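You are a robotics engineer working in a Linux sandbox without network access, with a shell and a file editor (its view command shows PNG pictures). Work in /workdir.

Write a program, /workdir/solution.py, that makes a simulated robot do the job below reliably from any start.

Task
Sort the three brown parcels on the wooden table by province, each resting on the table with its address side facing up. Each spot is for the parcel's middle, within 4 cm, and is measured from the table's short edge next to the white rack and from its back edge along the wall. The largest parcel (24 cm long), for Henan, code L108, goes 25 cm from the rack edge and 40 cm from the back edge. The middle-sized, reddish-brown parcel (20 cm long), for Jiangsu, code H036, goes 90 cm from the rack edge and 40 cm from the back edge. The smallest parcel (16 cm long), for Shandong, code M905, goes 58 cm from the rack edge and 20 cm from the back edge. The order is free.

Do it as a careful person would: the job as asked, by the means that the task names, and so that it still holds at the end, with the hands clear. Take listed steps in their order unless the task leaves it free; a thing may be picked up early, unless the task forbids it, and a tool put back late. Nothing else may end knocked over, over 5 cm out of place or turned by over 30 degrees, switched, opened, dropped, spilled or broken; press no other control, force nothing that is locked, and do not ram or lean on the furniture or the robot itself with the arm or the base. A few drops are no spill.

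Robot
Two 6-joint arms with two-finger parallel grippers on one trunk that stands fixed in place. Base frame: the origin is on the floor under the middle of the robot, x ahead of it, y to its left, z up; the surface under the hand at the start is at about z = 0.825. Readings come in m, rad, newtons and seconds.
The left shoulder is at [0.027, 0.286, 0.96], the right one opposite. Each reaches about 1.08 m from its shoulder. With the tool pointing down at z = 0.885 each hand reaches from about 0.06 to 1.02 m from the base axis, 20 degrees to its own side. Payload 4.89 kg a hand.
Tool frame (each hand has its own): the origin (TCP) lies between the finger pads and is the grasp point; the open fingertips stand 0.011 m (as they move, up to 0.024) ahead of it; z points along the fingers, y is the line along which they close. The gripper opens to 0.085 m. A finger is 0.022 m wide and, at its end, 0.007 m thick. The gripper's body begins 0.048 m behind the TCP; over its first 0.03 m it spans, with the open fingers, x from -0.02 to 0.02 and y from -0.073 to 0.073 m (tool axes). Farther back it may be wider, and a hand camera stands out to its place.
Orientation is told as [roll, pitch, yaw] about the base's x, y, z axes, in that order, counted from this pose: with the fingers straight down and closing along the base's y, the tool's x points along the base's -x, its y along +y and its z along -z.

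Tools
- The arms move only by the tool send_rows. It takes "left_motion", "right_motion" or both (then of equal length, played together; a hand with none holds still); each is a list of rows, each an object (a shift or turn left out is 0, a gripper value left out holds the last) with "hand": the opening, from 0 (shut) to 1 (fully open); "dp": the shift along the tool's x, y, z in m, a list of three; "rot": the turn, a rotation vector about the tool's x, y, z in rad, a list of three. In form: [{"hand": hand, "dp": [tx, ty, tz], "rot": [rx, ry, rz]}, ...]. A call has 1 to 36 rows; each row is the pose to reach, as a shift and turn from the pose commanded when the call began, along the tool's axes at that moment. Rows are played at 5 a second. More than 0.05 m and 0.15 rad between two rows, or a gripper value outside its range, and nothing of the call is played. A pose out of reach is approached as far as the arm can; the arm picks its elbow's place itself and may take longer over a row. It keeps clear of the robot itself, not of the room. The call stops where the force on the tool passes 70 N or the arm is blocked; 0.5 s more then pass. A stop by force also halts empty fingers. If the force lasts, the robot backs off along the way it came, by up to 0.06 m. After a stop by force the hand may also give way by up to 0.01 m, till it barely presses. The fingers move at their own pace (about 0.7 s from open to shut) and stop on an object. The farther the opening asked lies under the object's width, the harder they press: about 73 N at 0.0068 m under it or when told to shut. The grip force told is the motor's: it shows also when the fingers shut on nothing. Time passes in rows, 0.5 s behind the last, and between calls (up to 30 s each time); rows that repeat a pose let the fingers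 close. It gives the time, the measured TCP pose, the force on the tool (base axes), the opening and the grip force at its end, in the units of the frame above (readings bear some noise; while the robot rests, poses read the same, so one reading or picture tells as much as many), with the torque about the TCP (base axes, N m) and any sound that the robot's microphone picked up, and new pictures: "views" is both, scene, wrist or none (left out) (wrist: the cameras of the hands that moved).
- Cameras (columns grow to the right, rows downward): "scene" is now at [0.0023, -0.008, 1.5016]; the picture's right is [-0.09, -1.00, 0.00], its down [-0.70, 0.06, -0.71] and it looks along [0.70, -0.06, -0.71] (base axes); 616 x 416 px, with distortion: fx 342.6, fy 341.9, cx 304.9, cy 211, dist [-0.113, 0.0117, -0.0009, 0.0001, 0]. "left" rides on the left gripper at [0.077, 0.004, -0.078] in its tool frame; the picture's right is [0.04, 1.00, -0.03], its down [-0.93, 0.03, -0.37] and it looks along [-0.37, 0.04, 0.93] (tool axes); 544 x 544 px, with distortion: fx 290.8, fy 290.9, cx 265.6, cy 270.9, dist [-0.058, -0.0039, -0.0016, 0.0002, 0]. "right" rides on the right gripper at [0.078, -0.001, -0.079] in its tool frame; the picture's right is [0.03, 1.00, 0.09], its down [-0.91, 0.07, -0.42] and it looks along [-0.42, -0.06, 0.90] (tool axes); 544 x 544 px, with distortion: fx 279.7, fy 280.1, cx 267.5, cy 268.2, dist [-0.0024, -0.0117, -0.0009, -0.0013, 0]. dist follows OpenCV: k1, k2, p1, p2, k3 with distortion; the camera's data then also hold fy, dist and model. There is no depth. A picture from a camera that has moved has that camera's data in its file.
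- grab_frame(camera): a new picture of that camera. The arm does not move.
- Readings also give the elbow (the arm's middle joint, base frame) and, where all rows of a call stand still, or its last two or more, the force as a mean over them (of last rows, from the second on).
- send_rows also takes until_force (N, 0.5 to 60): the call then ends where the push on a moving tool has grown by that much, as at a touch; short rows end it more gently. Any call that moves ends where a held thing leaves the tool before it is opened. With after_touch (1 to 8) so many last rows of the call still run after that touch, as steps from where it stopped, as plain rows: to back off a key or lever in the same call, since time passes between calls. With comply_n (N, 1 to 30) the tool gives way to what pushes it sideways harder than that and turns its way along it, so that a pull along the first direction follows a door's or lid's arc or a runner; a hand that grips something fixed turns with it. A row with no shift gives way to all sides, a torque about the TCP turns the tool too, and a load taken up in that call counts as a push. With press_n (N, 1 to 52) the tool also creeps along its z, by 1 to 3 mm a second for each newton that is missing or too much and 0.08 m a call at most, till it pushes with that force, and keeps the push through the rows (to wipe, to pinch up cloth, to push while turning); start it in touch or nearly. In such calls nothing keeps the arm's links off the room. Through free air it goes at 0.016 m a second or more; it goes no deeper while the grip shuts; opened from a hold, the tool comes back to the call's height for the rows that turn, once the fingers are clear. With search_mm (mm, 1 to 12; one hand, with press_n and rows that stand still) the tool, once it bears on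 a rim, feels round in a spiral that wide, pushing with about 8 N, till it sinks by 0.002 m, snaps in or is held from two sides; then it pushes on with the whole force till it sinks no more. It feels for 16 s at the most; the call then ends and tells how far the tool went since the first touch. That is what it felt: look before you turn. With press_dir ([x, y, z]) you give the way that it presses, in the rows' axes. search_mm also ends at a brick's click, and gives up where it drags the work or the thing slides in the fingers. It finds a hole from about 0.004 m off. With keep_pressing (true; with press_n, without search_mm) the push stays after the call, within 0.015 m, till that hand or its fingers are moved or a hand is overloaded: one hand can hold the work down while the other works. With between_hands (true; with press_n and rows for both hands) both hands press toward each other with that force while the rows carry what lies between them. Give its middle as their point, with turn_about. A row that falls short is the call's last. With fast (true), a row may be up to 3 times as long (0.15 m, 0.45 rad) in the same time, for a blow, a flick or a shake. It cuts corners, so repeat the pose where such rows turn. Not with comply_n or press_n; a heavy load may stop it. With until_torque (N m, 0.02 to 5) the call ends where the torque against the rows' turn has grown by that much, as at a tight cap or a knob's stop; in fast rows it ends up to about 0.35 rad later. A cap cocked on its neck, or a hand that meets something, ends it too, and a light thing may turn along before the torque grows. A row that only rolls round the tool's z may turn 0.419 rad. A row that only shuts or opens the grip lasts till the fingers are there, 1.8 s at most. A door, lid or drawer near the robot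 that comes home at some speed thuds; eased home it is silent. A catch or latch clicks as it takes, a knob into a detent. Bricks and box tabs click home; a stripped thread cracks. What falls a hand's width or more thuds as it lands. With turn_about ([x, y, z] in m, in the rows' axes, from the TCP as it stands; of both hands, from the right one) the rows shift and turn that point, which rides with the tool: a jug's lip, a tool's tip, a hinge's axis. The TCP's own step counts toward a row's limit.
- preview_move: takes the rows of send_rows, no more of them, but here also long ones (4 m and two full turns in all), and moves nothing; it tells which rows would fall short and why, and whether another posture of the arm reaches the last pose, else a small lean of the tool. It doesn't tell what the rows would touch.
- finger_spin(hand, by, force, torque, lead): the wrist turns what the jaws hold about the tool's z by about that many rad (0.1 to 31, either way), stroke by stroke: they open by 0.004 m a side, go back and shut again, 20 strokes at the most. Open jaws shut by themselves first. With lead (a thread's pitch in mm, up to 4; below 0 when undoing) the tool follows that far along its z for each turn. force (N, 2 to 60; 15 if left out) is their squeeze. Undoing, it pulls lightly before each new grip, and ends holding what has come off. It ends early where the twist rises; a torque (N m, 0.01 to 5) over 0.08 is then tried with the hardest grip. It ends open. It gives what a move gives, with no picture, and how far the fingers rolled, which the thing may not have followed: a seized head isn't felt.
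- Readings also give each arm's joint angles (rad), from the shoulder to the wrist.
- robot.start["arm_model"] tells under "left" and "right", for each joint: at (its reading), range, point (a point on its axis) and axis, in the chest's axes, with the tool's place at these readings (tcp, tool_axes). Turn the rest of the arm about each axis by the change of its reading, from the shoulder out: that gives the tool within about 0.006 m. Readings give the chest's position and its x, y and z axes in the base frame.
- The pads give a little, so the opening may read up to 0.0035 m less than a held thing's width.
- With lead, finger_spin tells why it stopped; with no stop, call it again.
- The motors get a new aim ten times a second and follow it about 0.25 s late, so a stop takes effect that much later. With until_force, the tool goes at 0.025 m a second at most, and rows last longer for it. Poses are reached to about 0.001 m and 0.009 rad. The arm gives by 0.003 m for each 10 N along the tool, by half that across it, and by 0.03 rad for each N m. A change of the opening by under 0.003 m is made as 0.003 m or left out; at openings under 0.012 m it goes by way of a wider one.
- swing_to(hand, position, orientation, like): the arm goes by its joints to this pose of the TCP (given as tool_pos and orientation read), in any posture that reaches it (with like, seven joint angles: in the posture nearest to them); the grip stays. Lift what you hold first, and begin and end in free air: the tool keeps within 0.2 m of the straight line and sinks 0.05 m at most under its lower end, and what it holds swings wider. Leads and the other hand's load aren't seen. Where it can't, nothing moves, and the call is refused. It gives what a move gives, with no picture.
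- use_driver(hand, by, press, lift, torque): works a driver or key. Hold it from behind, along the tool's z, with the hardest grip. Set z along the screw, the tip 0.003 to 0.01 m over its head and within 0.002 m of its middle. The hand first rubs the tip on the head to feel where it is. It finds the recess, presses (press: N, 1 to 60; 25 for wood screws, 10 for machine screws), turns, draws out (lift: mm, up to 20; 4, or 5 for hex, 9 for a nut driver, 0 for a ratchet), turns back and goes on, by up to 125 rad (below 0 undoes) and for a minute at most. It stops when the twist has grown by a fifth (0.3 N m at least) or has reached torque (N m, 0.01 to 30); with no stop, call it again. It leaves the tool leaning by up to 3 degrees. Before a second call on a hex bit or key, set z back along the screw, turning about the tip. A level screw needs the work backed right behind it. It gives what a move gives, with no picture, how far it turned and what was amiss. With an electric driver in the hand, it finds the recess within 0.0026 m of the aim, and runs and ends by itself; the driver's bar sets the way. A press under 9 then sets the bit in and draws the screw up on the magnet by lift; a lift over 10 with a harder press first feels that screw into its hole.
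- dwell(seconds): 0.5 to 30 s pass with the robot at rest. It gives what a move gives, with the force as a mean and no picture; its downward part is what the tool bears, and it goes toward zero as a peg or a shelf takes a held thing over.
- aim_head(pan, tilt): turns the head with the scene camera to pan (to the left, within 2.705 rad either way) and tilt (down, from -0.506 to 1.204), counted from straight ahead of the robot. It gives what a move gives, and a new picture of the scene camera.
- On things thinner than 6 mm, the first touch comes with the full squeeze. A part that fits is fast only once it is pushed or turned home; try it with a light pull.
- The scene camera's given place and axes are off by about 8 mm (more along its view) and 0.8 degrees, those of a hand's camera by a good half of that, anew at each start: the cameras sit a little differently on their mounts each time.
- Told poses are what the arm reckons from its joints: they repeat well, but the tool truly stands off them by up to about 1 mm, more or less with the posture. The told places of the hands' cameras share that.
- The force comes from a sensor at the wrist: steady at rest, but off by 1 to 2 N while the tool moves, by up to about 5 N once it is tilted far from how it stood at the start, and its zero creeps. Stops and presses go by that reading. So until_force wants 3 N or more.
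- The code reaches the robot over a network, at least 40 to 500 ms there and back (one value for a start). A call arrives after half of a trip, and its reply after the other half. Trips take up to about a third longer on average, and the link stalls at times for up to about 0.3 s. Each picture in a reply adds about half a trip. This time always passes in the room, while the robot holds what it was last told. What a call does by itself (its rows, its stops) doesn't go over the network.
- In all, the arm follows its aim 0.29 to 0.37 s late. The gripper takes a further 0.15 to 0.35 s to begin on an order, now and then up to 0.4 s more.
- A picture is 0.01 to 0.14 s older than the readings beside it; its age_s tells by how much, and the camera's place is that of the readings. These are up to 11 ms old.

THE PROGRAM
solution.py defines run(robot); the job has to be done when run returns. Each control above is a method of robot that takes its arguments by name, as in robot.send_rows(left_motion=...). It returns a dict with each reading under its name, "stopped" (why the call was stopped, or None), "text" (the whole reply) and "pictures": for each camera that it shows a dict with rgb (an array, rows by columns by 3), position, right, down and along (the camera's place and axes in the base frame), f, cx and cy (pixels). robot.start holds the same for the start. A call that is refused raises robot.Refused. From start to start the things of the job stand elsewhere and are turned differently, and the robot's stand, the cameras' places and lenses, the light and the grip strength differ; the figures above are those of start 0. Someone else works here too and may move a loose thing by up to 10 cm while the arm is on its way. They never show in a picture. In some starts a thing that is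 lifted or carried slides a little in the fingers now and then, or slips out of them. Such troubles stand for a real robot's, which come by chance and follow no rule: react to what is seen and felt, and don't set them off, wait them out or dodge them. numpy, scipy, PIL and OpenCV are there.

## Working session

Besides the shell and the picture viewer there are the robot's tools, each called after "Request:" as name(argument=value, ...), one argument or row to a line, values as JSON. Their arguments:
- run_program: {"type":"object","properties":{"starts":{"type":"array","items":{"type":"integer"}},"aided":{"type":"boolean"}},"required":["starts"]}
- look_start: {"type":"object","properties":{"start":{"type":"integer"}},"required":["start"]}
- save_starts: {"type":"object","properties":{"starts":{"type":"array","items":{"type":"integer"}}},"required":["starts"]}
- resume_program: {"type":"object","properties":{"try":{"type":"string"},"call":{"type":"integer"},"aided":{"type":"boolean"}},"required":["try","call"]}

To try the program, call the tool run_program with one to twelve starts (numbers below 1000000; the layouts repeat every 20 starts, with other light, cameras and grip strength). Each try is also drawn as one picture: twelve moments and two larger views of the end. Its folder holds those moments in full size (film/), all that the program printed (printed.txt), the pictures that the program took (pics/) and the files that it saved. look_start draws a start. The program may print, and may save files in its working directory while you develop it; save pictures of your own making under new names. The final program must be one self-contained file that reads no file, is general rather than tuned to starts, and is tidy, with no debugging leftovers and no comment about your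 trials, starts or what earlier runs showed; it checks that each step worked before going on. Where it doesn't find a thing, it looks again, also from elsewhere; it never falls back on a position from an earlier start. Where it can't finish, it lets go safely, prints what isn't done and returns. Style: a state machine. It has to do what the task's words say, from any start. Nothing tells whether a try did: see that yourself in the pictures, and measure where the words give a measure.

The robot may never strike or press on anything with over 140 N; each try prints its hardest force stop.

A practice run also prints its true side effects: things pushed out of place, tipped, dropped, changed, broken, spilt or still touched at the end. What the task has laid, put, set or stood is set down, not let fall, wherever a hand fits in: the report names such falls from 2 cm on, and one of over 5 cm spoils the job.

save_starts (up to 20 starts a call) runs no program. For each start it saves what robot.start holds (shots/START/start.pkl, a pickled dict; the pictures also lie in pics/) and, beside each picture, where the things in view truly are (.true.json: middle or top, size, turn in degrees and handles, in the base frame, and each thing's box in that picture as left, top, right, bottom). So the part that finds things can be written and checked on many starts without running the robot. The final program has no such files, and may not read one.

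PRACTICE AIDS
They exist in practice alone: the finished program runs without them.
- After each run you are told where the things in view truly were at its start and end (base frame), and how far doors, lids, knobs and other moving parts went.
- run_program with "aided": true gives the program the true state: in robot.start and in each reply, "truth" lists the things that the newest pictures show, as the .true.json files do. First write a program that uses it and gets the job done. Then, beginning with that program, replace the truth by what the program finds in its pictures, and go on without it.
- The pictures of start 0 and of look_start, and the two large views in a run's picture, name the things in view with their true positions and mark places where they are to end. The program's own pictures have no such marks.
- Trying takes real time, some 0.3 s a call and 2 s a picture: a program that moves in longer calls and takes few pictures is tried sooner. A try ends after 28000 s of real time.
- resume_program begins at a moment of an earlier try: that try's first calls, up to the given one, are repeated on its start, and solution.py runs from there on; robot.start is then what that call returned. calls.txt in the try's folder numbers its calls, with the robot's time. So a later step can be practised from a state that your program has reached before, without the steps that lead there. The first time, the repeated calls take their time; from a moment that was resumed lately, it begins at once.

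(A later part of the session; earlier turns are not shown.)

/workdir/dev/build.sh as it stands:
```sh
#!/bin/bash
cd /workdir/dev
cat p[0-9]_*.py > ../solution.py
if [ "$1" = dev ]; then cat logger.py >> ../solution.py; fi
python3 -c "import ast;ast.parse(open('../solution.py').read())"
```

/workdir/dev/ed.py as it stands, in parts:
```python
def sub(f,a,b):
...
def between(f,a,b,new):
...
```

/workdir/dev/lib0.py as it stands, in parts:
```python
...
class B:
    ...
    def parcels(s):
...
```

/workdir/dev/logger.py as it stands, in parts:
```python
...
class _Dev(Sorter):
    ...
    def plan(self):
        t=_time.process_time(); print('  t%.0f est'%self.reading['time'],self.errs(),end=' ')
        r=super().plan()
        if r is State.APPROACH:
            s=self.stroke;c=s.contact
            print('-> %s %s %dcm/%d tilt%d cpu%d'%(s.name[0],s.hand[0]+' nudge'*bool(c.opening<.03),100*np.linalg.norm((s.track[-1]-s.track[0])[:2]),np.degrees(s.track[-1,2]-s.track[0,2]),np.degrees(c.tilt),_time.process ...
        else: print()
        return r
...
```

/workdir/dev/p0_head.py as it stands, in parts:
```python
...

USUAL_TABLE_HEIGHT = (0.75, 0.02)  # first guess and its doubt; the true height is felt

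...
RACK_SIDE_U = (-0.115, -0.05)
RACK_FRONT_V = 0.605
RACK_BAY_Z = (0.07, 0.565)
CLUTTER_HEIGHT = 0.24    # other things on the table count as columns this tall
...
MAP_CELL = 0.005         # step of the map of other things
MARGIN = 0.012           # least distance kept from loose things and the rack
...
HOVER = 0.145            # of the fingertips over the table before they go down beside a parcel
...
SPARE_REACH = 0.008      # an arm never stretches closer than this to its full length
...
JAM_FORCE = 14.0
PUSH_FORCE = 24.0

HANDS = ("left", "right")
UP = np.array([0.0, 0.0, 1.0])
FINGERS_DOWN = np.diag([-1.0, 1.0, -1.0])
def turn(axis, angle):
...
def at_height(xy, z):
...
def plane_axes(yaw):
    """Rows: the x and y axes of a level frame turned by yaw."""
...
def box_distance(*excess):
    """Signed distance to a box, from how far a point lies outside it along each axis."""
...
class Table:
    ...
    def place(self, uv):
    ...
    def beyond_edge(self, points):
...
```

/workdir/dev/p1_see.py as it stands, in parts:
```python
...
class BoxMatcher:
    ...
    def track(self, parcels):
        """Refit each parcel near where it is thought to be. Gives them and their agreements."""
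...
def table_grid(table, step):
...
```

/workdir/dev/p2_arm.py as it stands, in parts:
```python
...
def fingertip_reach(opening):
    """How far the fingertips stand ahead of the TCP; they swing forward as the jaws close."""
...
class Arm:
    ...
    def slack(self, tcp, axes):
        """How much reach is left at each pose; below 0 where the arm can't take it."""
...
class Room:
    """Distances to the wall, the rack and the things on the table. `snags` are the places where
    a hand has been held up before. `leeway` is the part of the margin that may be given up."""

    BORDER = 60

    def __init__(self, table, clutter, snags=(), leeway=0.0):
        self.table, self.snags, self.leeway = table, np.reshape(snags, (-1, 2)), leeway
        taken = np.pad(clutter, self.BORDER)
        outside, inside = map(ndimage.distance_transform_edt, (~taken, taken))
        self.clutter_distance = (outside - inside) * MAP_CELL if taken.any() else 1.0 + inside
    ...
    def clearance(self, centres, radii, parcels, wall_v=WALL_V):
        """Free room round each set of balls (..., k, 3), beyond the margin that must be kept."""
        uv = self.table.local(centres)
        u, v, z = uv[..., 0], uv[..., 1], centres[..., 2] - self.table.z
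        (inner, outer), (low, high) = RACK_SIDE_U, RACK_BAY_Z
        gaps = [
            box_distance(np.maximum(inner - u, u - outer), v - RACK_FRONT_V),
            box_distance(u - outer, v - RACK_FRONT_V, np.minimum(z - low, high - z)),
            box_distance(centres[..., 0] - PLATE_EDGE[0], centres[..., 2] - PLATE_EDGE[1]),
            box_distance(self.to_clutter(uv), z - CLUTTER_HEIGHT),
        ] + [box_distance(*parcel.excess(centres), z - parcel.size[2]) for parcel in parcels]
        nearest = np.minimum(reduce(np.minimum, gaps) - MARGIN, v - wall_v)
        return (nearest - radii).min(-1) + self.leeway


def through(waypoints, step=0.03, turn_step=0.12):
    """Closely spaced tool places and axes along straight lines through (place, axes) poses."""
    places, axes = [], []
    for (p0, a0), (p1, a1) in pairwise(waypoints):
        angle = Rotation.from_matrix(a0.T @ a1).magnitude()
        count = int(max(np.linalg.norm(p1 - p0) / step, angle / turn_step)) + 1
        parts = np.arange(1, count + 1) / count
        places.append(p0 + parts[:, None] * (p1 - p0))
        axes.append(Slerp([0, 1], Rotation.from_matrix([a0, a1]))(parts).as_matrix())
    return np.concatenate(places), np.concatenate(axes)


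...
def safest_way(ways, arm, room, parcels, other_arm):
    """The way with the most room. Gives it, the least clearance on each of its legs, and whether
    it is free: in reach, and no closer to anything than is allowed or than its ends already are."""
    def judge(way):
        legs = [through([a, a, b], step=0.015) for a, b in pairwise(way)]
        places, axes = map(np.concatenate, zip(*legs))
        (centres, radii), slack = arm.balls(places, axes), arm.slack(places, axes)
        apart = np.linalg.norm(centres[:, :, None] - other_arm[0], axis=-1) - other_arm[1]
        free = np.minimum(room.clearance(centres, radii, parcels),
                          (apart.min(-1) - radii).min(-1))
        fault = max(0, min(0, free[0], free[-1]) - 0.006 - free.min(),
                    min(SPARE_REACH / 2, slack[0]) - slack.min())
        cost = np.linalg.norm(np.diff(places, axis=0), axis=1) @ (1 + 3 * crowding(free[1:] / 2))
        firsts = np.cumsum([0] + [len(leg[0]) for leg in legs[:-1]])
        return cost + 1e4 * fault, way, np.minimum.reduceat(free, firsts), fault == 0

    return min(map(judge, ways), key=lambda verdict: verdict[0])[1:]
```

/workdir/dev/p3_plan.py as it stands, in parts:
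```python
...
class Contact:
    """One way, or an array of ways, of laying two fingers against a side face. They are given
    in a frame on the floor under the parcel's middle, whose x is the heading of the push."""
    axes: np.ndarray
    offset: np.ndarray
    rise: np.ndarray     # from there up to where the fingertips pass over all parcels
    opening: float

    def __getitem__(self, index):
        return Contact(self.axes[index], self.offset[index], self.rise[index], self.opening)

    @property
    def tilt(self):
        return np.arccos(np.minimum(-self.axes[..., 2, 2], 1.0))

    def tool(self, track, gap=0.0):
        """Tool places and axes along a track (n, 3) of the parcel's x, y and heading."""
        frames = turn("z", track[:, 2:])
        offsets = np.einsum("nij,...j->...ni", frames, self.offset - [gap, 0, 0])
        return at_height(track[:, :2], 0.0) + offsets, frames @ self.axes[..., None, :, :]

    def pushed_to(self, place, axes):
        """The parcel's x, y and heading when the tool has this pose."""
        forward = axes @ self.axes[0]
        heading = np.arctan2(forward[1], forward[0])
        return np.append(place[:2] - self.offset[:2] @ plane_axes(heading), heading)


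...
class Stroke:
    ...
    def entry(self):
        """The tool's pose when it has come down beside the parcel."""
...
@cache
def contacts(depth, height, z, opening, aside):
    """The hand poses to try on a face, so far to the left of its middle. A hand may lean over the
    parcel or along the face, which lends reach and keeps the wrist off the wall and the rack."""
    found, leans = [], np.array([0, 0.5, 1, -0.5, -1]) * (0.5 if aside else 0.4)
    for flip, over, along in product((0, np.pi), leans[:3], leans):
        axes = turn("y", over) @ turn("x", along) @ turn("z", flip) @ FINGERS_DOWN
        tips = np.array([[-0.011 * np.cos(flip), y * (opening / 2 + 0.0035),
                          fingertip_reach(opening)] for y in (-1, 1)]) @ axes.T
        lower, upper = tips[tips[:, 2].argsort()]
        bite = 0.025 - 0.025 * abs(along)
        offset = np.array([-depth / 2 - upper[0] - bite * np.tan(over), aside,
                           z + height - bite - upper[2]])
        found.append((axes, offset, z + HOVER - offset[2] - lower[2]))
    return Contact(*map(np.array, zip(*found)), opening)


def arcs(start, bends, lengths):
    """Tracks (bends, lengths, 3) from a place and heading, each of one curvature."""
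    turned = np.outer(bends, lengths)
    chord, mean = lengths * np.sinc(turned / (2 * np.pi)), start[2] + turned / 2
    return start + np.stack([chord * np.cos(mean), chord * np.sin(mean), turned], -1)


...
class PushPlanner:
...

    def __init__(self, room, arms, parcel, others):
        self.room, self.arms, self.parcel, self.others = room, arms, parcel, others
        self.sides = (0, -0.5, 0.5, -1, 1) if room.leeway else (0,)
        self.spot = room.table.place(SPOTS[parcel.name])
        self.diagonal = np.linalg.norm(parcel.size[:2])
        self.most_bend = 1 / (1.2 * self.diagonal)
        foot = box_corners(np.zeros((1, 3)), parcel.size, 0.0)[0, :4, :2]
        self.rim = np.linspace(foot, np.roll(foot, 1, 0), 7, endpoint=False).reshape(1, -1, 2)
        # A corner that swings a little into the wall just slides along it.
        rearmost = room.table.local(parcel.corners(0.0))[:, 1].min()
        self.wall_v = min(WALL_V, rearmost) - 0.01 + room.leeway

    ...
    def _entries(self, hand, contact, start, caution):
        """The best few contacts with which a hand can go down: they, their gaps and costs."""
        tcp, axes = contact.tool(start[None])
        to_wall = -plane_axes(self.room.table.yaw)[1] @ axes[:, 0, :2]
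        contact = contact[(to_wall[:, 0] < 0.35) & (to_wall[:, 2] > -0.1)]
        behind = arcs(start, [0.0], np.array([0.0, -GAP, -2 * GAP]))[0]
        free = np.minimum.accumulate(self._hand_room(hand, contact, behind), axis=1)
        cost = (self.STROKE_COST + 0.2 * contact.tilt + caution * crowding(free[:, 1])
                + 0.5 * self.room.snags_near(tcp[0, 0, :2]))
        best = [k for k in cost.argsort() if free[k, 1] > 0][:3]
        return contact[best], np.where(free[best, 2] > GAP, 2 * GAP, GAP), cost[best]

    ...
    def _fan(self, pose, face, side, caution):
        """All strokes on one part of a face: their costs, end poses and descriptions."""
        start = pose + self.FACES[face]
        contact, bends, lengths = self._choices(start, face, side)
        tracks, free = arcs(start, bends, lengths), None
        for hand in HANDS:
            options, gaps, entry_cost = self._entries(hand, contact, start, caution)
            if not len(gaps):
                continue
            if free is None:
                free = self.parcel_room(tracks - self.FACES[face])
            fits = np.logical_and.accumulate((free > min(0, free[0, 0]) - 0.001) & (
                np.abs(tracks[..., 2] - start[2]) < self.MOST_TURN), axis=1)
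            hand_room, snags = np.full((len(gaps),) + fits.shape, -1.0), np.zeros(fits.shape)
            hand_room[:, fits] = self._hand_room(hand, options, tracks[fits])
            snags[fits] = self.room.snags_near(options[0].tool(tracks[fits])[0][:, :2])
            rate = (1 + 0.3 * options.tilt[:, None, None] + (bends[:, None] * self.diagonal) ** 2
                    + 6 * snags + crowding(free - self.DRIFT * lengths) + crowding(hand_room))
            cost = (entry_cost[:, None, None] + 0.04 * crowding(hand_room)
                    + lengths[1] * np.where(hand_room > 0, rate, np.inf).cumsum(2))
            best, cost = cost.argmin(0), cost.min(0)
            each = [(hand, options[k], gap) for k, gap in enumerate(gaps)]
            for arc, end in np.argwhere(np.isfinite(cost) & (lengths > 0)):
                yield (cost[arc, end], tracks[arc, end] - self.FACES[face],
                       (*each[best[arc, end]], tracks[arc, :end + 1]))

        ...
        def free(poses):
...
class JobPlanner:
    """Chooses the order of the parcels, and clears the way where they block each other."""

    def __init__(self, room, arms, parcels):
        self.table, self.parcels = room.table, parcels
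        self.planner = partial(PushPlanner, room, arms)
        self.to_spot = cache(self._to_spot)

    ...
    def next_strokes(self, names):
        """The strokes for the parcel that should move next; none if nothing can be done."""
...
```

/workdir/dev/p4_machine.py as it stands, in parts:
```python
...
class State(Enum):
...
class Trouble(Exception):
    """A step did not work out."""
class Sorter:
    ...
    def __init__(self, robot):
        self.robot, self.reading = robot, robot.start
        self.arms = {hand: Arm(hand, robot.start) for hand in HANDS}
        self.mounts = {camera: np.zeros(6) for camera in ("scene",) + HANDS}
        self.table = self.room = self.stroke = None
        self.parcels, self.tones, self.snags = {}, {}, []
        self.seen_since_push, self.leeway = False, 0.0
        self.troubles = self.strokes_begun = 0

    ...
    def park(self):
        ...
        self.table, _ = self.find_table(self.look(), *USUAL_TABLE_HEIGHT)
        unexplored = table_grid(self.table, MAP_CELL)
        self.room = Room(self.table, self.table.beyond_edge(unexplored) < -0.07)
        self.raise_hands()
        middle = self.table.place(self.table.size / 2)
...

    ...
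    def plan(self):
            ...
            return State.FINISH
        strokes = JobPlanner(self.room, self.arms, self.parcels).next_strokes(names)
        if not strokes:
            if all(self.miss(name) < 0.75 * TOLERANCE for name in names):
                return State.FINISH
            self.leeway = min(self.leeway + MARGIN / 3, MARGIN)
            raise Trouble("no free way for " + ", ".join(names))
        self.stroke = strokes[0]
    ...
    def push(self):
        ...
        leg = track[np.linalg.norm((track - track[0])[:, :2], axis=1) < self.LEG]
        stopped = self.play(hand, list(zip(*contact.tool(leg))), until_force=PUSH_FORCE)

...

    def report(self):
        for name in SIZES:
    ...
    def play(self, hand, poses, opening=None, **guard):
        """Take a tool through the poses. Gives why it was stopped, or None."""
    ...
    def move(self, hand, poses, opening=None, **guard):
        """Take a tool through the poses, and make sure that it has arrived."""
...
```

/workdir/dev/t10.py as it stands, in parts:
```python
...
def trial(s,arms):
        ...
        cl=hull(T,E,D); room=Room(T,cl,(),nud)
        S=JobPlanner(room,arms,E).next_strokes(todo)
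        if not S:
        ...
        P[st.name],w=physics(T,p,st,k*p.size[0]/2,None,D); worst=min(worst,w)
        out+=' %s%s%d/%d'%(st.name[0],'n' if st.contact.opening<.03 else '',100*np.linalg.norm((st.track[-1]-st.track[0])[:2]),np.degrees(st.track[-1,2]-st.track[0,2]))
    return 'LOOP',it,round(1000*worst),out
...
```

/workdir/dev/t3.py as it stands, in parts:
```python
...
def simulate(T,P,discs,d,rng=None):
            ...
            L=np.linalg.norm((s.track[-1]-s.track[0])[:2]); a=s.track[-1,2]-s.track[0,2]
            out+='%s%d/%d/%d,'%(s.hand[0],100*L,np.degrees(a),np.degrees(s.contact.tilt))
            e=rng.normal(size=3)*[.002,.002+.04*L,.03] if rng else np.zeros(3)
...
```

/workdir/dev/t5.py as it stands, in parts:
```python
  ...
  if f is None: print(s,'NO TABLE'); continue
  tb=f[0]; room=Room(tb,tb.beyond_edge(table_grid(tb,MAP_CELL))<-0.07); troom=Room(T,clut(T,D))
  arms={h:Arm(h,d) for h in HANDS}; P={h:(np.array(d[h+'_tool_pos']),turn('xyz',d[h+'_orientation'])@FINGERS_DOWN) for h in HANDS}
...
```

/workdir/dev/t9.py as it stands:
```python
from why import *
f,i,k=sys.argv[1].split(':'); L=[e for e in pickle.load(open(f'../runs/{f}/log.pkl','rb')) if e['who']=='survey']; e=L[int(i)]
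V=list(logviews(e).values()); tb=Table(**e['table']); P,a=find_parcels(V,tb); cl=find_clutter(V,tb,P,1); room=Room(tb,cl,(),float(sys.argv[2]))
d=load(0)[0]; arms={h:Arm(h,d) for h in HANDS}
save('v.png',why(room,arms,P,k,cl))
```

```bash
cd /workdir && head -5 runs/027_start900006/printed.txt; cat > solution.py <<'E'
import numpy as np
from scipy.spatial.transform import Rotation as R
def run(robot):
    r=robot.start
    def tr(r):
        return [x for x in r.get('truth',[]) if x['name']=='parcel' and abs(max(x['size'])-.205)<.015][0]
    A=R.from_euler('xyz',r['left_orientation']).as_matrix()@np.diag([-1,1,-1.])
    s=np.sign(-A[0,0]); fw=A[:,0]*s
    def show(tag):
        x=tr(r); F=np.array(r['left_ft_force']); p=np.array(r['left_tool_pos'])
        print(tag,'bite %.0f gap %.1f adv %.0f Fh %.1f Fz %.1f tilt %d'%(1000*(.881-p[2]+.011),1000*((x['centre']-p)@fw-.0695-.011),1000*np.dot(x['centre'],fw),-F@fw,F[2],x['tilt']),(r['stopped'] or '')[:20])
    show('start')
    for dz in (0.008,0.008,0.008,0.012):
        r=robot.send_rows(left_motion=[{'dp':[0,0,dz]}]*2,until_force=5); show('down')
        for n in (4,2,2,2):
            r=robot.send_rows(left_motion=[{'dp':[s*.005*min(k,n),0,0]} for k in range(1,n+2)],until_force=16)
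            show('  push')
            if r['stopped']: break
        r=robot.send_rows(left_motion=[{'dp':[-s*.018,0,0]}]*3); show('back')
E
```

```text
[0.8705, 0.1851, 0.875] [0.01, -0.016, -0.497] [1.2, -0.7, -0.8] [([0.802, 0.222, 0.825], -29.0, 4)]
0 [0.8691, 0.1856, 0.8772] [6.4, -2.6, 3.3] [0.09, -0.06, 0.01] [([0.801, 0.223, 0.826], -29.0, 5)] None
1 [0.8669, 0.187, 0.88] [10.5, -5.1, 7.8] [-0.02, -0.11, 0.01] [([0.8, 0.223, 0.828], -29.0, 6)] None
2 [0.8648, 0.1878, 0.8826] [13.2, -7.0, 9.9] [0.06, -0.07, 0.03] [([0.799, 0.224, 0.829], -29.0, 7)] None
3 [0.8627, 0.1892, 0.8851] [18.0, -8.9, 15.2] [0.04, -0.04, 0.03] [([0.797, 0.225, 0.83], -29.0, 9)] None
```

Request:
resume_program(
  try="026_start900006",
  call=235,
  aided=true,
)

```text
start 900006: the program ran to its end; ended at 437 s after 13 calls; force stops 0; side effects: the hand isn't clear of parcel jiangsu; picture: runs/028_start900006/film.png
truly, at the start (base frame, m): parcel middle [0.85, -0.343, 0.817], turned 45.0 degrees; wooden table top [0.646, 0.007, 0.76], turned -90.0 degrees; parcel middle [0.859, 0.316, 0.821], turned -29.0 degrees; parcel middle [0.616, 0.071, 0.798], turned 103.0 degrees; roll of bin bags middle [0.562, 0.55, 0.855], turned -72.0 degrees; kitchen roll middle [0.739, 0.505, 0.875], turned 88.0 degrees; pen pot middle [0.423, 0.523, 0.809], turned -63.0 degrees
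truly, at the end (base frame, m): parcel middle [0.606, -0.35, 0.817], turned 49.0 degrees; parcel middle [0.806, 0.22, 0.821], turned -29.0 degrees; parcel middle [0.633, -0.001, 0.798], turned 103.0 degrees; kitchen roll middle [0.739, 0.505, 0.875], turned 88.0 degrees
start bite 17 gap -1.9 adv -612 Fh 1.4 Fz -0.8 tilt 4 stopped in row 10 (l
down bite 19 gap -0.9 adv -613 Fh 1.2 Fz -0.4 tilt 3 stopped in row 2 (le
  push bite 12 gap -3.1 adv -610 Fh 2.2 Fz -0.6 tilt 6 stopped in row 4 (le
back bite 12 gap 7.1 adv -617 Fh -0.3 Fz 0.1 tilt 0 
down bite 20 gap 7.8 adv -617 Fh -0.4 Fz 0.1 tilt 0 
  push bite 15 gap -1.2 adv -614 Fh 1.4 Fz -0.8 tilt 2 stopped in row 5 (le
back bite 15 gap 13.4 adv -617 Fh -0.5 Fz 0.6 tilt 0 
down bite 23 gap 14.0 adv -617 Fh -0.6 Fz -0.3 tilt 0 
  push bite 18 gap -0.9 adv -614 Fh 10.3 Fz 6.5 tilt 2 
  push bite 12 gap -2.1 adv -611 Fh 2.2 Fz -0.7 tilt 5 stopped in row 3 (le
back bite 11 gap 9.5 adv -617 Fh -0.8 Fz 0.3 tilt 0 
down bite 23 gap 9.9 adv -617 Fh -0.5 Fz 0.5 tilt 0 
  push bite 18 gap -1.2 adv -614 Fh 1.9 Fz -0.3 tilt 2 stopped in row 5 (le
back bite 17 gap 13.8 adv -617 Fh -1.3 Fz 0.5 tilt 0
```

```bash
cd /workdir && cat > solution.py <<'E'
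import numpy as np
from scipy.spatial.transform import Rotation as R
def run(robot):
    r=robot.start
    def tr(r):
        return [x for x in r.get('truth',[]) if x['name']=='parcel' and abs(max(x['size'])-.205)<.015][0]
    def pose(): return np.array(r['left_tool_pos']),R.from_euler('xyz',r['left_orientation']).as_matrix()@np.diag([-1,1,-1.])
    yaw=r['left_orientation'][2]
    A=R.from_euler('z',yaw).as_matrix()@np.diag([-1,1,-1.])
    s=np.sign(-A[0,0]); fw=A[:,0]*s; print('camera on the parcel side',s>0)
    def go(p,a,f):
        nonlocal r
        p0,a0=pose(); n=int(np.linalg.norm(p-p0)/.005)+1; rv=R.from_matrix(a0.T@a).as_rotvec(); n=max(n,int(np.linalg.norm(rv)/.1)+1)
        rows=[{'dp':((p-p0)@a0*min(k,n)/n).tolist(),'rot':(rv*min(k,n)/n).tolist()} for k in range(1,n+2)]
        r=robot.send_rows(left_motion=rows,until_force=f)
    def show(tag):
        x=tr(r); F=np.array(r['left_ft_force']); p=np.array(r['left_tool_pos'])
        print(tag,'bite %.0f gap %.1f adv %.0f Fh %.1f Fz %.1f tilt %d'%(1000*(.881-p[2]+.011),1000*((x['centre']-p)@fw-.0695-.011),1000*np.dot(x['centre'],fw),-F@fw,F[2],x['tilt']),r['left_torque'],(r['stopped'] or '')[:20])
    show('start')
    for bite,lean in ((.033,0),(.041,0),(.049,0),(.057,0),(.045,.12),(.055,.12),(.06,.25)):
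        a=R.from_rotvec(-lean*np.cross([0,0,1],fw)).as_matrix()@A
        c=np.array(tr(r)['centre']); p=c-fw*(.0695+.011); p[2]=.881+.011-bite
        go(p-.02*fw,a,8); go(p-.02*fw,a,8); show('lean %.2f down'%lean)
        go(p+.015*fw,a,20); show('     push')
    go(p-.02*fw,a,8)
E
```

```text
(no output)
```

Request:
resume_program(
  try="026_start900006",
  call=231,
  aided=true,
)

```text
start 900006: the program ran to its end; ended at 454 s after 22 calls; force stops 0; side effects: none; picture: runs/029_start900006/film.png
truly, at the start (base frame, m): parcel middle [0.85, -0.343, 0.817], turned 45.0 degrees; wooden table top [0.646, 0.007, 0.76], turned -90.0 degrees; parcel middle [0.859, 0.316, 0.821], turned -29.0 degrees; parcel middle [0.616, 0.071, 0.798], turned 103.0 degrees; roll of bin bags middle [0.562, 0.55, 0.855], turned -72.0 degrees; kitchen roll middle [0.739, 0.505, 0.875], turned 88.0 degrees; pen pot middle [0.423, 0.523, 0.809], turned -63.0 degrees
truly, at the end (base frame, m): parcel middle [0.606, -0.35, 0.817], turned 49.0 degrees; parcel middle [0.757, 0.247, 0.821], turned -29.0 degrees; parcel middle [0.633, -0.001, 0.798], turned 103.0 degrees; kitchen roll middle [0.739, 0.505, 0.875], turned 88.0 degrees
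camera on the parcel side True
start bite 26 gap 25.4 adv -600 Fh -0.4 Fz 0.6 tilt 0 [0.13, -0.1, -0.01] 
lean 0.00 down bite 33 gap 20.3 adv -600 Fh -0.4 Fz -0.8 tilt 0 [0.08, -0.08, -0.01] 
     push bite 28 gap -1.1 adv -597 Fh 0.8 Fz -1.9 tilt 2 [-0.03, -0.13, -0.08] stopped in row 9 (le
lean 0.00 down bite 41 gap 19.4 adv -598 Fh -0.6 Fz 0.7 tilt 0 [0.09, -0.13, -0.02] 
     push bite 35 gap 0.2 adv -593 Fh 1.5 Fz -1.4 tilt 0 [0.06, 0.06, -0.07] stopped in row 9 (le
lean 0.00 down bite 49 gap 19.9 adv -593 Fh -0.2 Fz -0.4 tilt 0 [0.07, -0.04, -0.01] 
     push bite 46 gap 1.7 adv -588 Fh 1.8 Fz -1.0 tilt 1 [0.03, 0.03, -0.1] stopped in row 8 (le
lean 0.00 down bite 57 gap 18.2 adv -589 Fh -0.8 Fz -0.7 tilt 0 [0.08, -0.17, -0.02] 
     push bite 51 gap 2.6 adv -588 Fh 2.3 Fz 0.8 tilt 1 [0.11, -0.04, -0.05] stopped in row 7 (le
lean 0.12 down bite 45 gap 18.4 adv -589 Fh -1.7 Fz -0.5 tilt 0 [0.08, -0.28, -0.05] 
     push bite 43 gap 0.7 adv -575 Fh 7.9 Fz 2.1 tilt 1 [0.01, -0.09, 0.03] 
lean 0.12 down bite 55 gap 18.6 adv -576 Fh -0.4 Fz -0.8 tilt 0 [0.03, -0.04, -0.02] 
     push bite 55 gap 1.3 adv -560 Fh 5.5 Fz -0.6 tilt 0 [0.17, -0.13, -0.05] 
lean 0.25 down bite 60 gap 20.4 adv -560 Fh -1.3 Fz -1.3 tilt 0 [-0.02, -0.1, -0.03] 
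     push bite 59 gap 2.7 adv -544 Fh 7.2 Fz 0.6 tilt 0 [-0.08, 0.01, 0.01]
```

```bash
cd /workdir/dev && cat > e.py <<'E'
from ed import *
f='p0_head.py'
sub(f,'USUAL_TABLE_HEIGHT = (0.75, 0.02) ','USUAL_TABLE_HEIGHT = (0.755, 0.012) ')
sub(f,'RACK_FRONT_V = 0.605\n','RACK_DEPTH = 0.862       # as a share of the table\'s depth\n')
sub(f,'PUSH_FORCE = 24.0\n','''PUSH_FORCE = 30.0

# A push's steepness is its height over the length of the parcel's foot ahead of it. Where the
# table grips well, a steep push tilts the parcel instead of sliding it.
FLAT_PUSH = 0.52
STEEP_PUSH = 0.65
''')
f='p2_arm.py'
sub(f,'''        (inner, outer), (low, high) = RACK_SIDE_U, RACK_BAY_Z
        gaps = [
            box_distance(np.maximum(inner - u, u - outer), v - RACK_FRONT_V),
            box_distance(u - outer, v - RACK_FRONT_V, np.minimum(z - low, high - z)),
''','''        (inner, outer), (low, high) = RACK_SIDE_U, RACK_BAY_Z
        before_rack = v - RACK_DEPTH * self.table.size[1]
        gaps = [
            box_distance(np.maximum(inner - u, u - outer), before_rack),
            box_distance(u - outer, before_rack, np.minimum(z - low, high - z)),
''')
sub(f,'''    a hand has been held up before. `leeway` is the part of the margin that may be given up."""''',
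'''    a hand has been held up before. `leeway` narrows the margin or, below 0, widens it."""''')
sub(f,'''    it is free: in reach, and no closer to anything than is allowed or than its ends already are."""''',
'''    it is free: in reach, and within the margin only to get away from an end that lies there."""''')
sub(f,'''        fault = max(0, min(0, free[0], free[-1]) - 0.006 - free.min(),
                    min(SPARE_REACH / 2, slack[0]) - slack.min())
''','''        gained = np.minimum(np.maximum.accumulate(free), np.maximum.accumulate(free[::-1])[::-1])
        fault = max(0, (np.minimum(gained, 0) - free).max() - 0.006,
                    min(SPARE_REACH / 2, slack[0]) - slack.min())
''')
sub(f,'''        count = int(max(np.linalg.norm(p1 - p0) / step, angle / turn_step)) + 1
        parts = np.arange(1, count + 1) / count
''','''        steps = int(max(np.linalg.norm(p1 - p0) / step, angle / turn_step)) + 1
        parts = np.arange(1, steps + 1) / steps
''')
f='p3_plan.py'
sub(f,'''    opening: float

    def __getitem__(self, index):
        return Contact(self.axes[index], self.offset[index], self.rise[index], self.opening)
''','''    steepness: np.ndarray
    opening: float

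    def __getitem__(self, index):
        return Contact(self.axes[index], self.offset[index], self.rise[index],
                       self.steepness[index], self.opening)
''')
between(f,'@cache\ndef contacts','def arcs','''@cache
def contacts(depth, height, z, opening, aside):
    """The hand poses to try on a face, so far to the left of its middle. A hand that leans back
    pushes low, with its fingertips. One that leans over the parcel pushes at the top edge, but
    this, like leaning along the face, lends reach and keeps the wrist off the wall and the rack."""
    found, leans = [], np.array([0, 0.5, 1, -0.5, -1]) * (0.5 if aside else 0.4)
    for flip, lean, along in product((0, np.pi), (-0.12, -0.04, *leans[1:3]), leans):
        back, over = max(-lean, 0), max(lean, 0)
        axes = turn("YXY", [over, along, -back]) @ turn("z", flip) @ FINGERS_DOWN
        tips = np.array([[-0.011 * np.cos(flip), y * (opening / 2 + 0.0035),
                          fingertip_reach(opening)] for y in (-1, 1)]) @ axes.T
        lower, upper = tips[tips[:, 2].argsort()]
        bite = np.interp(abs(along), [0, 0.5], [0.025 + 0.22 * back, 0.0125])
        offset = np.array([-depth / 2 - upper[0] - bite * np.tan(over), aside,
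                           z + height - bite - upper[2]])
        # Swinging a parcel round takes less force than sliding it, and so tilts it less.
        steepness = (height if over else height - bite) / (depth + 1.5 * abs(aside))
        found.append((axes, offset, z + HOVER - offset[2] - lower[2], steepness))
    return Contact(*map(np.array, zip(*found)), opening)


''')
sub(f,'''    def __init__(self, room, arms, parcel, others):
        self.room, self.arms, self.parcel, self.others = room, arms, parcel, others
''','''    def __init__(self, room, arms, steepest, parcel, others):
        self.room, self.arms, self.steepest = room, arms, steepest
        self.parcel, self.others = parcel, others
''')
sub(f,'''        contact = contact[(to_wall[:, 0] < 0.35) & (to_wall[:, 2] > -0.1)]
''','''        contact = contact[(to_wall[:, 0] < 0.35) & (to_wall[:, 2] > -0.15)
                          & (contact.steepness < self.steepest)]
''')
sub(f,'''        cost = (self.STROKE_COST + 0.2 * contact.tilt + caution''','''        cost = (self.STROKE_COST + 0.2 * contact.awkwardness + caution''')
sub(f,'''            rate = (1 + 0.3 * options.tilt[:, None, None] + (bends[:, None] * self.diagonal) ** 2
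                    + 6 * snags + crowding''','''            rate = (1 + options.awkwardness[:, None, None] + (bends[:, None] * self.diagonal) ** 2
                    + 6 * snags + crowding''')
sub(f,'''    def tilt(self):
        return np.arccos(np.minimum(-self.axes[..., 2, 2], 1.0))
''','''    def awkwardness(self):
        tilt = np.arccos(-self.axes[..., 2, 2])
        return 0.4 * tilt + 3 * np.maximum(self.steepness - 0.3, 0) ** 2 + 0.3 * self.steepness
''')
sub(f,'''    def __init__(self, room, arms, parcels):
        self.table, self.parcels = room.table, parcels
        self.planner = partial(PushPlanner, room, arms)''','''    def __init__(self, room, arms, steepest, parcels):
        self.table, self.parcels = room.table, parcels
        self.planner = partial(PushPlanner, room, arms, steepest)''')
f='p4_machine.py'
sub(f,'self.seen_since_push, self.leeway = False, 0.0','self.seen_since_push, self.leeway, self.steepest = False, 0.0, np.inf')
sub(f,'''        unexplored = table_grid(self.table, MAP_CELL)
        self.room = Room(self.table, self.table.beyond_edge(unexplored) < -0.07)
''','''        unexplored = self.table.beyond_edge(table_grid(self.table, MAP_CELL)) < -0.07
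        self.room = Room(self.table, unexplored, leeway=-0.02 * (1 + self.troubles % 4))
''')
sub(f,'''        strokes = JobPlanner(self.room, self.arms, self.parcels).next_strokes(names)
''','''        strokes = JobPlanner(self.room, self.arms, self.steepest, self.parcels).next_strokes(names)
''')
sub(f,'''            self.leeway = min(self.leeway + MARGIN / 3, MARGIN)
''','''            if self.leeway == MARGIN:
                self.steepest = np.inf
            self.leeway = min(self.leeway + MARGIN / 3, MARGIN)
''')
between(f,'        stopped = self.play(hand, list(zip(*contact.tool(leg)))','    def report','''        limit = JAM_FORCE if contact.steepness > STEEP_PUSH else PUSH_FORCE
        stopped = self.play(hand, list(zip(*contact.tool(leg))), until_force=limit)

        reached, parcel = contact.pushed_to(*self.pose(hand)), self.parcels[self.stroke.name]
        ahead = (track - reached)[:, :2] @ plane_axes(reached[2])[0]
        self.parcels[parcel.name] = replace(parcel, xy=reached[:2],
                                            yaw=parcel.yaw + reached[2] - track[0, 2])
        self.stroke = replace(self.stroke, track=np.vstack([reached, track[ahead > 0.004]]))
        if len(self.stroke.track) == 1 or (len(leg) == len(track) and not stopped):
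            return State.WITHDRAW
        if not stopped and ahead[0] < -0.01:
            return State.PUSH
        if contact.steepness > FLAT_PUSH:
            self.steepest = max(0.85 * contact.steepness, FLAT_PUSH)
        else:
            self.snags.append(self.pose(hand)[0][:2])
        raise Trouble(f"{parcel.name} does not slide on ({stopped})")

    def withdraw(self):
        """Take the fingers off the parcel's face and over its top."""
        hand, off = self.stroke.hand, self.stroke.entry[0]
        (place, axes), clear = self.pose(hand), off + self.stroke.contact.rise * UP
        if place[2] < clear[2] - 0.005:
            self.move(hand, [(at_height(off[:2], place[2]), axes), (clear, axes)],
                      until_force=JAM_FORCE)
        return State.SURVEY

''')
for f in('t3.py','t10.py','t9.py','logger.py','why.py'):
    s=open(f).read()
    s=s.replace('JobPlanner(room,arms,','JobPlanner(room,arms,STEEP,').replace('s.contact.tilt','np.arccos(-s.contact.axes[2,2])').replace("tilt%d cpu%d'","tilt%d s%.2f cpu%d'").replace('np.degrees(c.tilt)','np.degrees(np.arccos(-c.axes[2,2])),c.steepness')
    open(f,'w').write(s)
open('h.py','a').write("import os\nSTEEP=float(os.environ.get('STEEP','9'))\n")
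sub('t5.py','<-0.07);','<-0.07,leeway=-0.02);')
sub('t10.py',"out+=' %s%s%d/%d'%(","out+=' %s%s%d/%d%s'%(")
sub('t10.py',"np.degrees(st.track[-1,2]-st.track[0,2]))","np.degrees(st.track[-1,2]-st.track[0,2]),'!'*(int(st.contact.steepness>FLAT_PUSH)+int(st.contact.steepness>STEEP_PUSH)))")
E
python3 e.py && ./build.sh dev; export OMP_NUM_THREADS=1; (python3 t10.py "range(20)" > a.txt 2>&1 &  STEEP=0.52 python3 t10.py "range(20)" > b.txt 2>&1; wait); cat a.txt; echo; cat b.txt
```

```text
0 ok 3 90  J15/-9 S18/40 H25/-26!! t1
1 ok 4 66  H8/-7!! H22/-26 J18/-36! S40/-39 t16
2 ok 5 78  H26/-21 H14/-19 S8/0 J23/41! S25/-49 t6
3 ok 4 110  J24/47! S11/-28 H18/0!! H10/-9 t3
4 ok 5 130  H7/0! H20/0 J14/0! J22/-25 S9/-24 t5
5 ok 10 27  H11/0 H23/10!! J2/-2! J4/-8! J2/-5! J5/-11! S4/0 J18/0 J7/-6!! S21/-41 t20
6 ok 6 71  H11/9! H19/30 S8/0 J13/0! J22/8! S16/-36 t9
7 ok 5 1000  H6/-11 H5/4! J25/4 S40/-42 S3/-8 t5
8 ok 7 110  H24/-40 J10/0 J11/0 S7/0 S8/-11 S2/-6 S20/-47 t16
9 ok 4 63  J11/-22 S40/50 H18/31! H1/0 t2
10 ok 6 109  H5/0 H18/31 J7/0 J12/-12 S41/12 S7/-9 t7
11 ok 6 33  H14/0! H19/-19 J10/19 J26/-23!! S7/-9 S4/0 t10
12 ok 5 44  H10/0 H9/15 J20/0! J20/-7! S40/42 t26
13 ok 6 20  J17/34! S2/0 J28/-34!! S8/6 H13/11!! H22/0 t15
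14 ok 6 75  H8/-7 H6/5!! J8/0 J14/-22 S11/-2 S32/-11 t3
15 ok 6 22  J10/9! H5/-9 H17/-16 J24/39 S5/7 S30/45 t14
16 ok 3 1000  H8/7 J26/-39 S25/18 t0
17 ok 5 88  J5/5! J21/42 S4/-5 S21/-49 H23/4 t9
18 ok 4 134  J12/-19 S22/41 H7/6 H7/3 t1
19 ok 7 1000  H21/0 H14/16 S8/-22 S39/-50 J13/0 J6/-1 S1/0 t6

0 ok 6 90  J15/-9 S18/40 N Hn4/7 H20/-17 H6/5 t4
1 ok 5 25  H4/-7 H9/0 H19/-23 J17/-34 S40/-38 t16
2 ok 5 78  H26/-21 H14/-19 S8/0 J23/41 S25/-49 t13
3 ok 7 111  J10/19 S11/-28 J28/44 N Hn5/-10 Hn5/-10 H14/-25 t47
4 ok 5 77  H7/0 H20/0 J10/19 J24/17 S9/-24 t6
5 ok 12 14  H5/-9 H7/0 H21/25 S4/0 J2/-2 J1/-2 S21/-41 J1/0 J8/-16 J26/0 J8/0 J9/18 t29
6 ok 6 71  H11/9 H19/29 S8/0 J14/-14 J20/30 S16/-36 t9
7 ok 5 1000  H8/-14 H16/-20 J25/4 S40/-42 S3/-8 t3
8 ok 7 110  H24/-40 J10/0 J11/0 S7/0 S8/-11 S2/-6 S20/-47 t15
9 ok 4 63  J11/-22 S40/50 H18/31 H1/0 t1
10 ok 6 109  H5/0 H18/31 J7/0 J12/-12 S41/12 S7/-9 t6
11 ok 6 20  H10/8 H21/35 J11/22 J26/-22 S7/-9 S4/0 t10
12 ok 7 44  H10/0 H9/15 J8/8 J11/0 J18/-20 S40/35 S1/0 t33
13 ok 10 76  S2/0 S8/4 N Hn5/10 H7/6 H21/-16 J11/22 Jn5/22 Jn5/11 J20/41 t118
14 ok 6 90  H7/-12 H17/-27 J8/0 J14/-22 S11/-2 S32/-11 t5
15 ok 7 26  J5/-11 H5/-9 H17/-16 J4/-8 J29/-44 S5/7 S30/47 t24
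16 ok 3 1000  H8/7 J26/-39 S25/18 t0
17 ok 5 60  J8/-17 J19/-30 S4/-5 S21/-49 H23/4 t7
18 ok 4 134  J12/-19 S22/41 H7/6 H7/3 t1
19 ok 7 1000  H21/0 H14/16 S8/-22 S39/-50 J13/0 J6/-1 S1/0 t4
```

```bash
cd /workdir/dev && export OMP_NUM_THREADS=1; (python3 t5.py "[*range(100,170)]" > a.txt 2>&1 &  python3 t5.py "[*range(170,200),*range(20),*range(900000,900020)]" > b.txt 2>&1; wait); cat a.txt b.txt
```

```text
104 corner [ 0 20] z 8 | right uvz [-0.02  0.68  0.37] way[3] True -28 true [ 8 57]
111 corner [-3  0] z -11 | right uvz [-0.01  0.61  0.25] way[3] True -59 true [-34  45]
117 corner [  0 -26] z -1 | right uvz [-0.05  0.66  0.23] way[3] True -35 true [-15  58]
124 corner [4 2] z 0 | right uvz [-0.02  0.68  0.34] way[3] True -17 true [ 8 57]
125 corner [-6 -6] z -3 | right uvz [-0.03  0.65  0.28] way[3] True -46 true [-20  58]
144 corner [ -2 -18] z 0 | right uvz [-0.02  0.67  0.29] way[3] True -21 true [-3 57]
158 corner [ 9 30] z 13
163 corner [ -2 -15] z -9 | right uvz [-0.04  0.65  0.31] way[3] True -46 true [-27  58]
164 corner [-1  8] z -3 | right uvz [-0.02  0.68  0.37] way[3] True -21 true [ 9 58]
165 corner [3 8] z 2 | right uvz [-0.02  0.64  0.32] way[3] True -59 true [-28  57]
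182 corner [ 30 -16] z -5
184 corner [0 3] z -5 | right uvz [-0.02  0.67  0.34] way[3] True -32 true [-3 57]
185 corner [0 8] z 0 | right uvz [-0.03  0.64  0.25] way[3] True -62 true [-27  57]
197 corner [-3 -5] z 0 | right uvz [-0.05  0.67  0.31] way[3] True -31 true [-6 57]
0 corner [-11   7] z -13 | right uvz [-0.25  0.42  0.24] way[16] True -44 true [-17  11  14  58  58  59  58  57  57  57]
6 corner [ -8 -30] z -3
17 corner [ -5 -12] z -5 | right uvz [-0.05  0.68  0.26] way[3] True -19 true [ 4 58]
900003 corner [  6 -30] z -18 | right uvz [-0.04  0.65  0.31] way[3] True -55 true [-27  57]
900005 corner [-7 -8] z -1 | right uvz [-0.03  0.65  0.23] way[3] True -49 true [-23  57]
900011 corner [-2 -4] z -1 | right uvz [-0.01  0.61  0.27] way[3] True -52 true [-31  57]
```

```bash
cd /workdir/dev && ./build.sh dev && grep -n "steepest" ../solution.py | head -20 && ls ../runs | tail -5
```

```text
743:    def __init__(self, room, arms, steepest, parcel, others):
744:        self.room, self.arms, self.steepest = room, arms, steepest
775:                          & (contact.steepness < self.steepest)]
886:    def __init__(self, room, arms, steepest, parcels):
888:        self.planner = partial(PushPlanner, room, arms, steepest)
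966:        self.seen_since_push, self.leeway, self.steepest = False, 0.0, np.inf
1025:        strokes = JobPlanner(self.room, self.arms, self.steepest, self.parcels).next_strokes(names)
1030:                self.steepest = np.inf
1069:            self.steepest = max(0.85 * contact.steepness, FLAT_PUSH)
026_start900003
026_start900006
027_start900006
028_start900006
029_start900006
```

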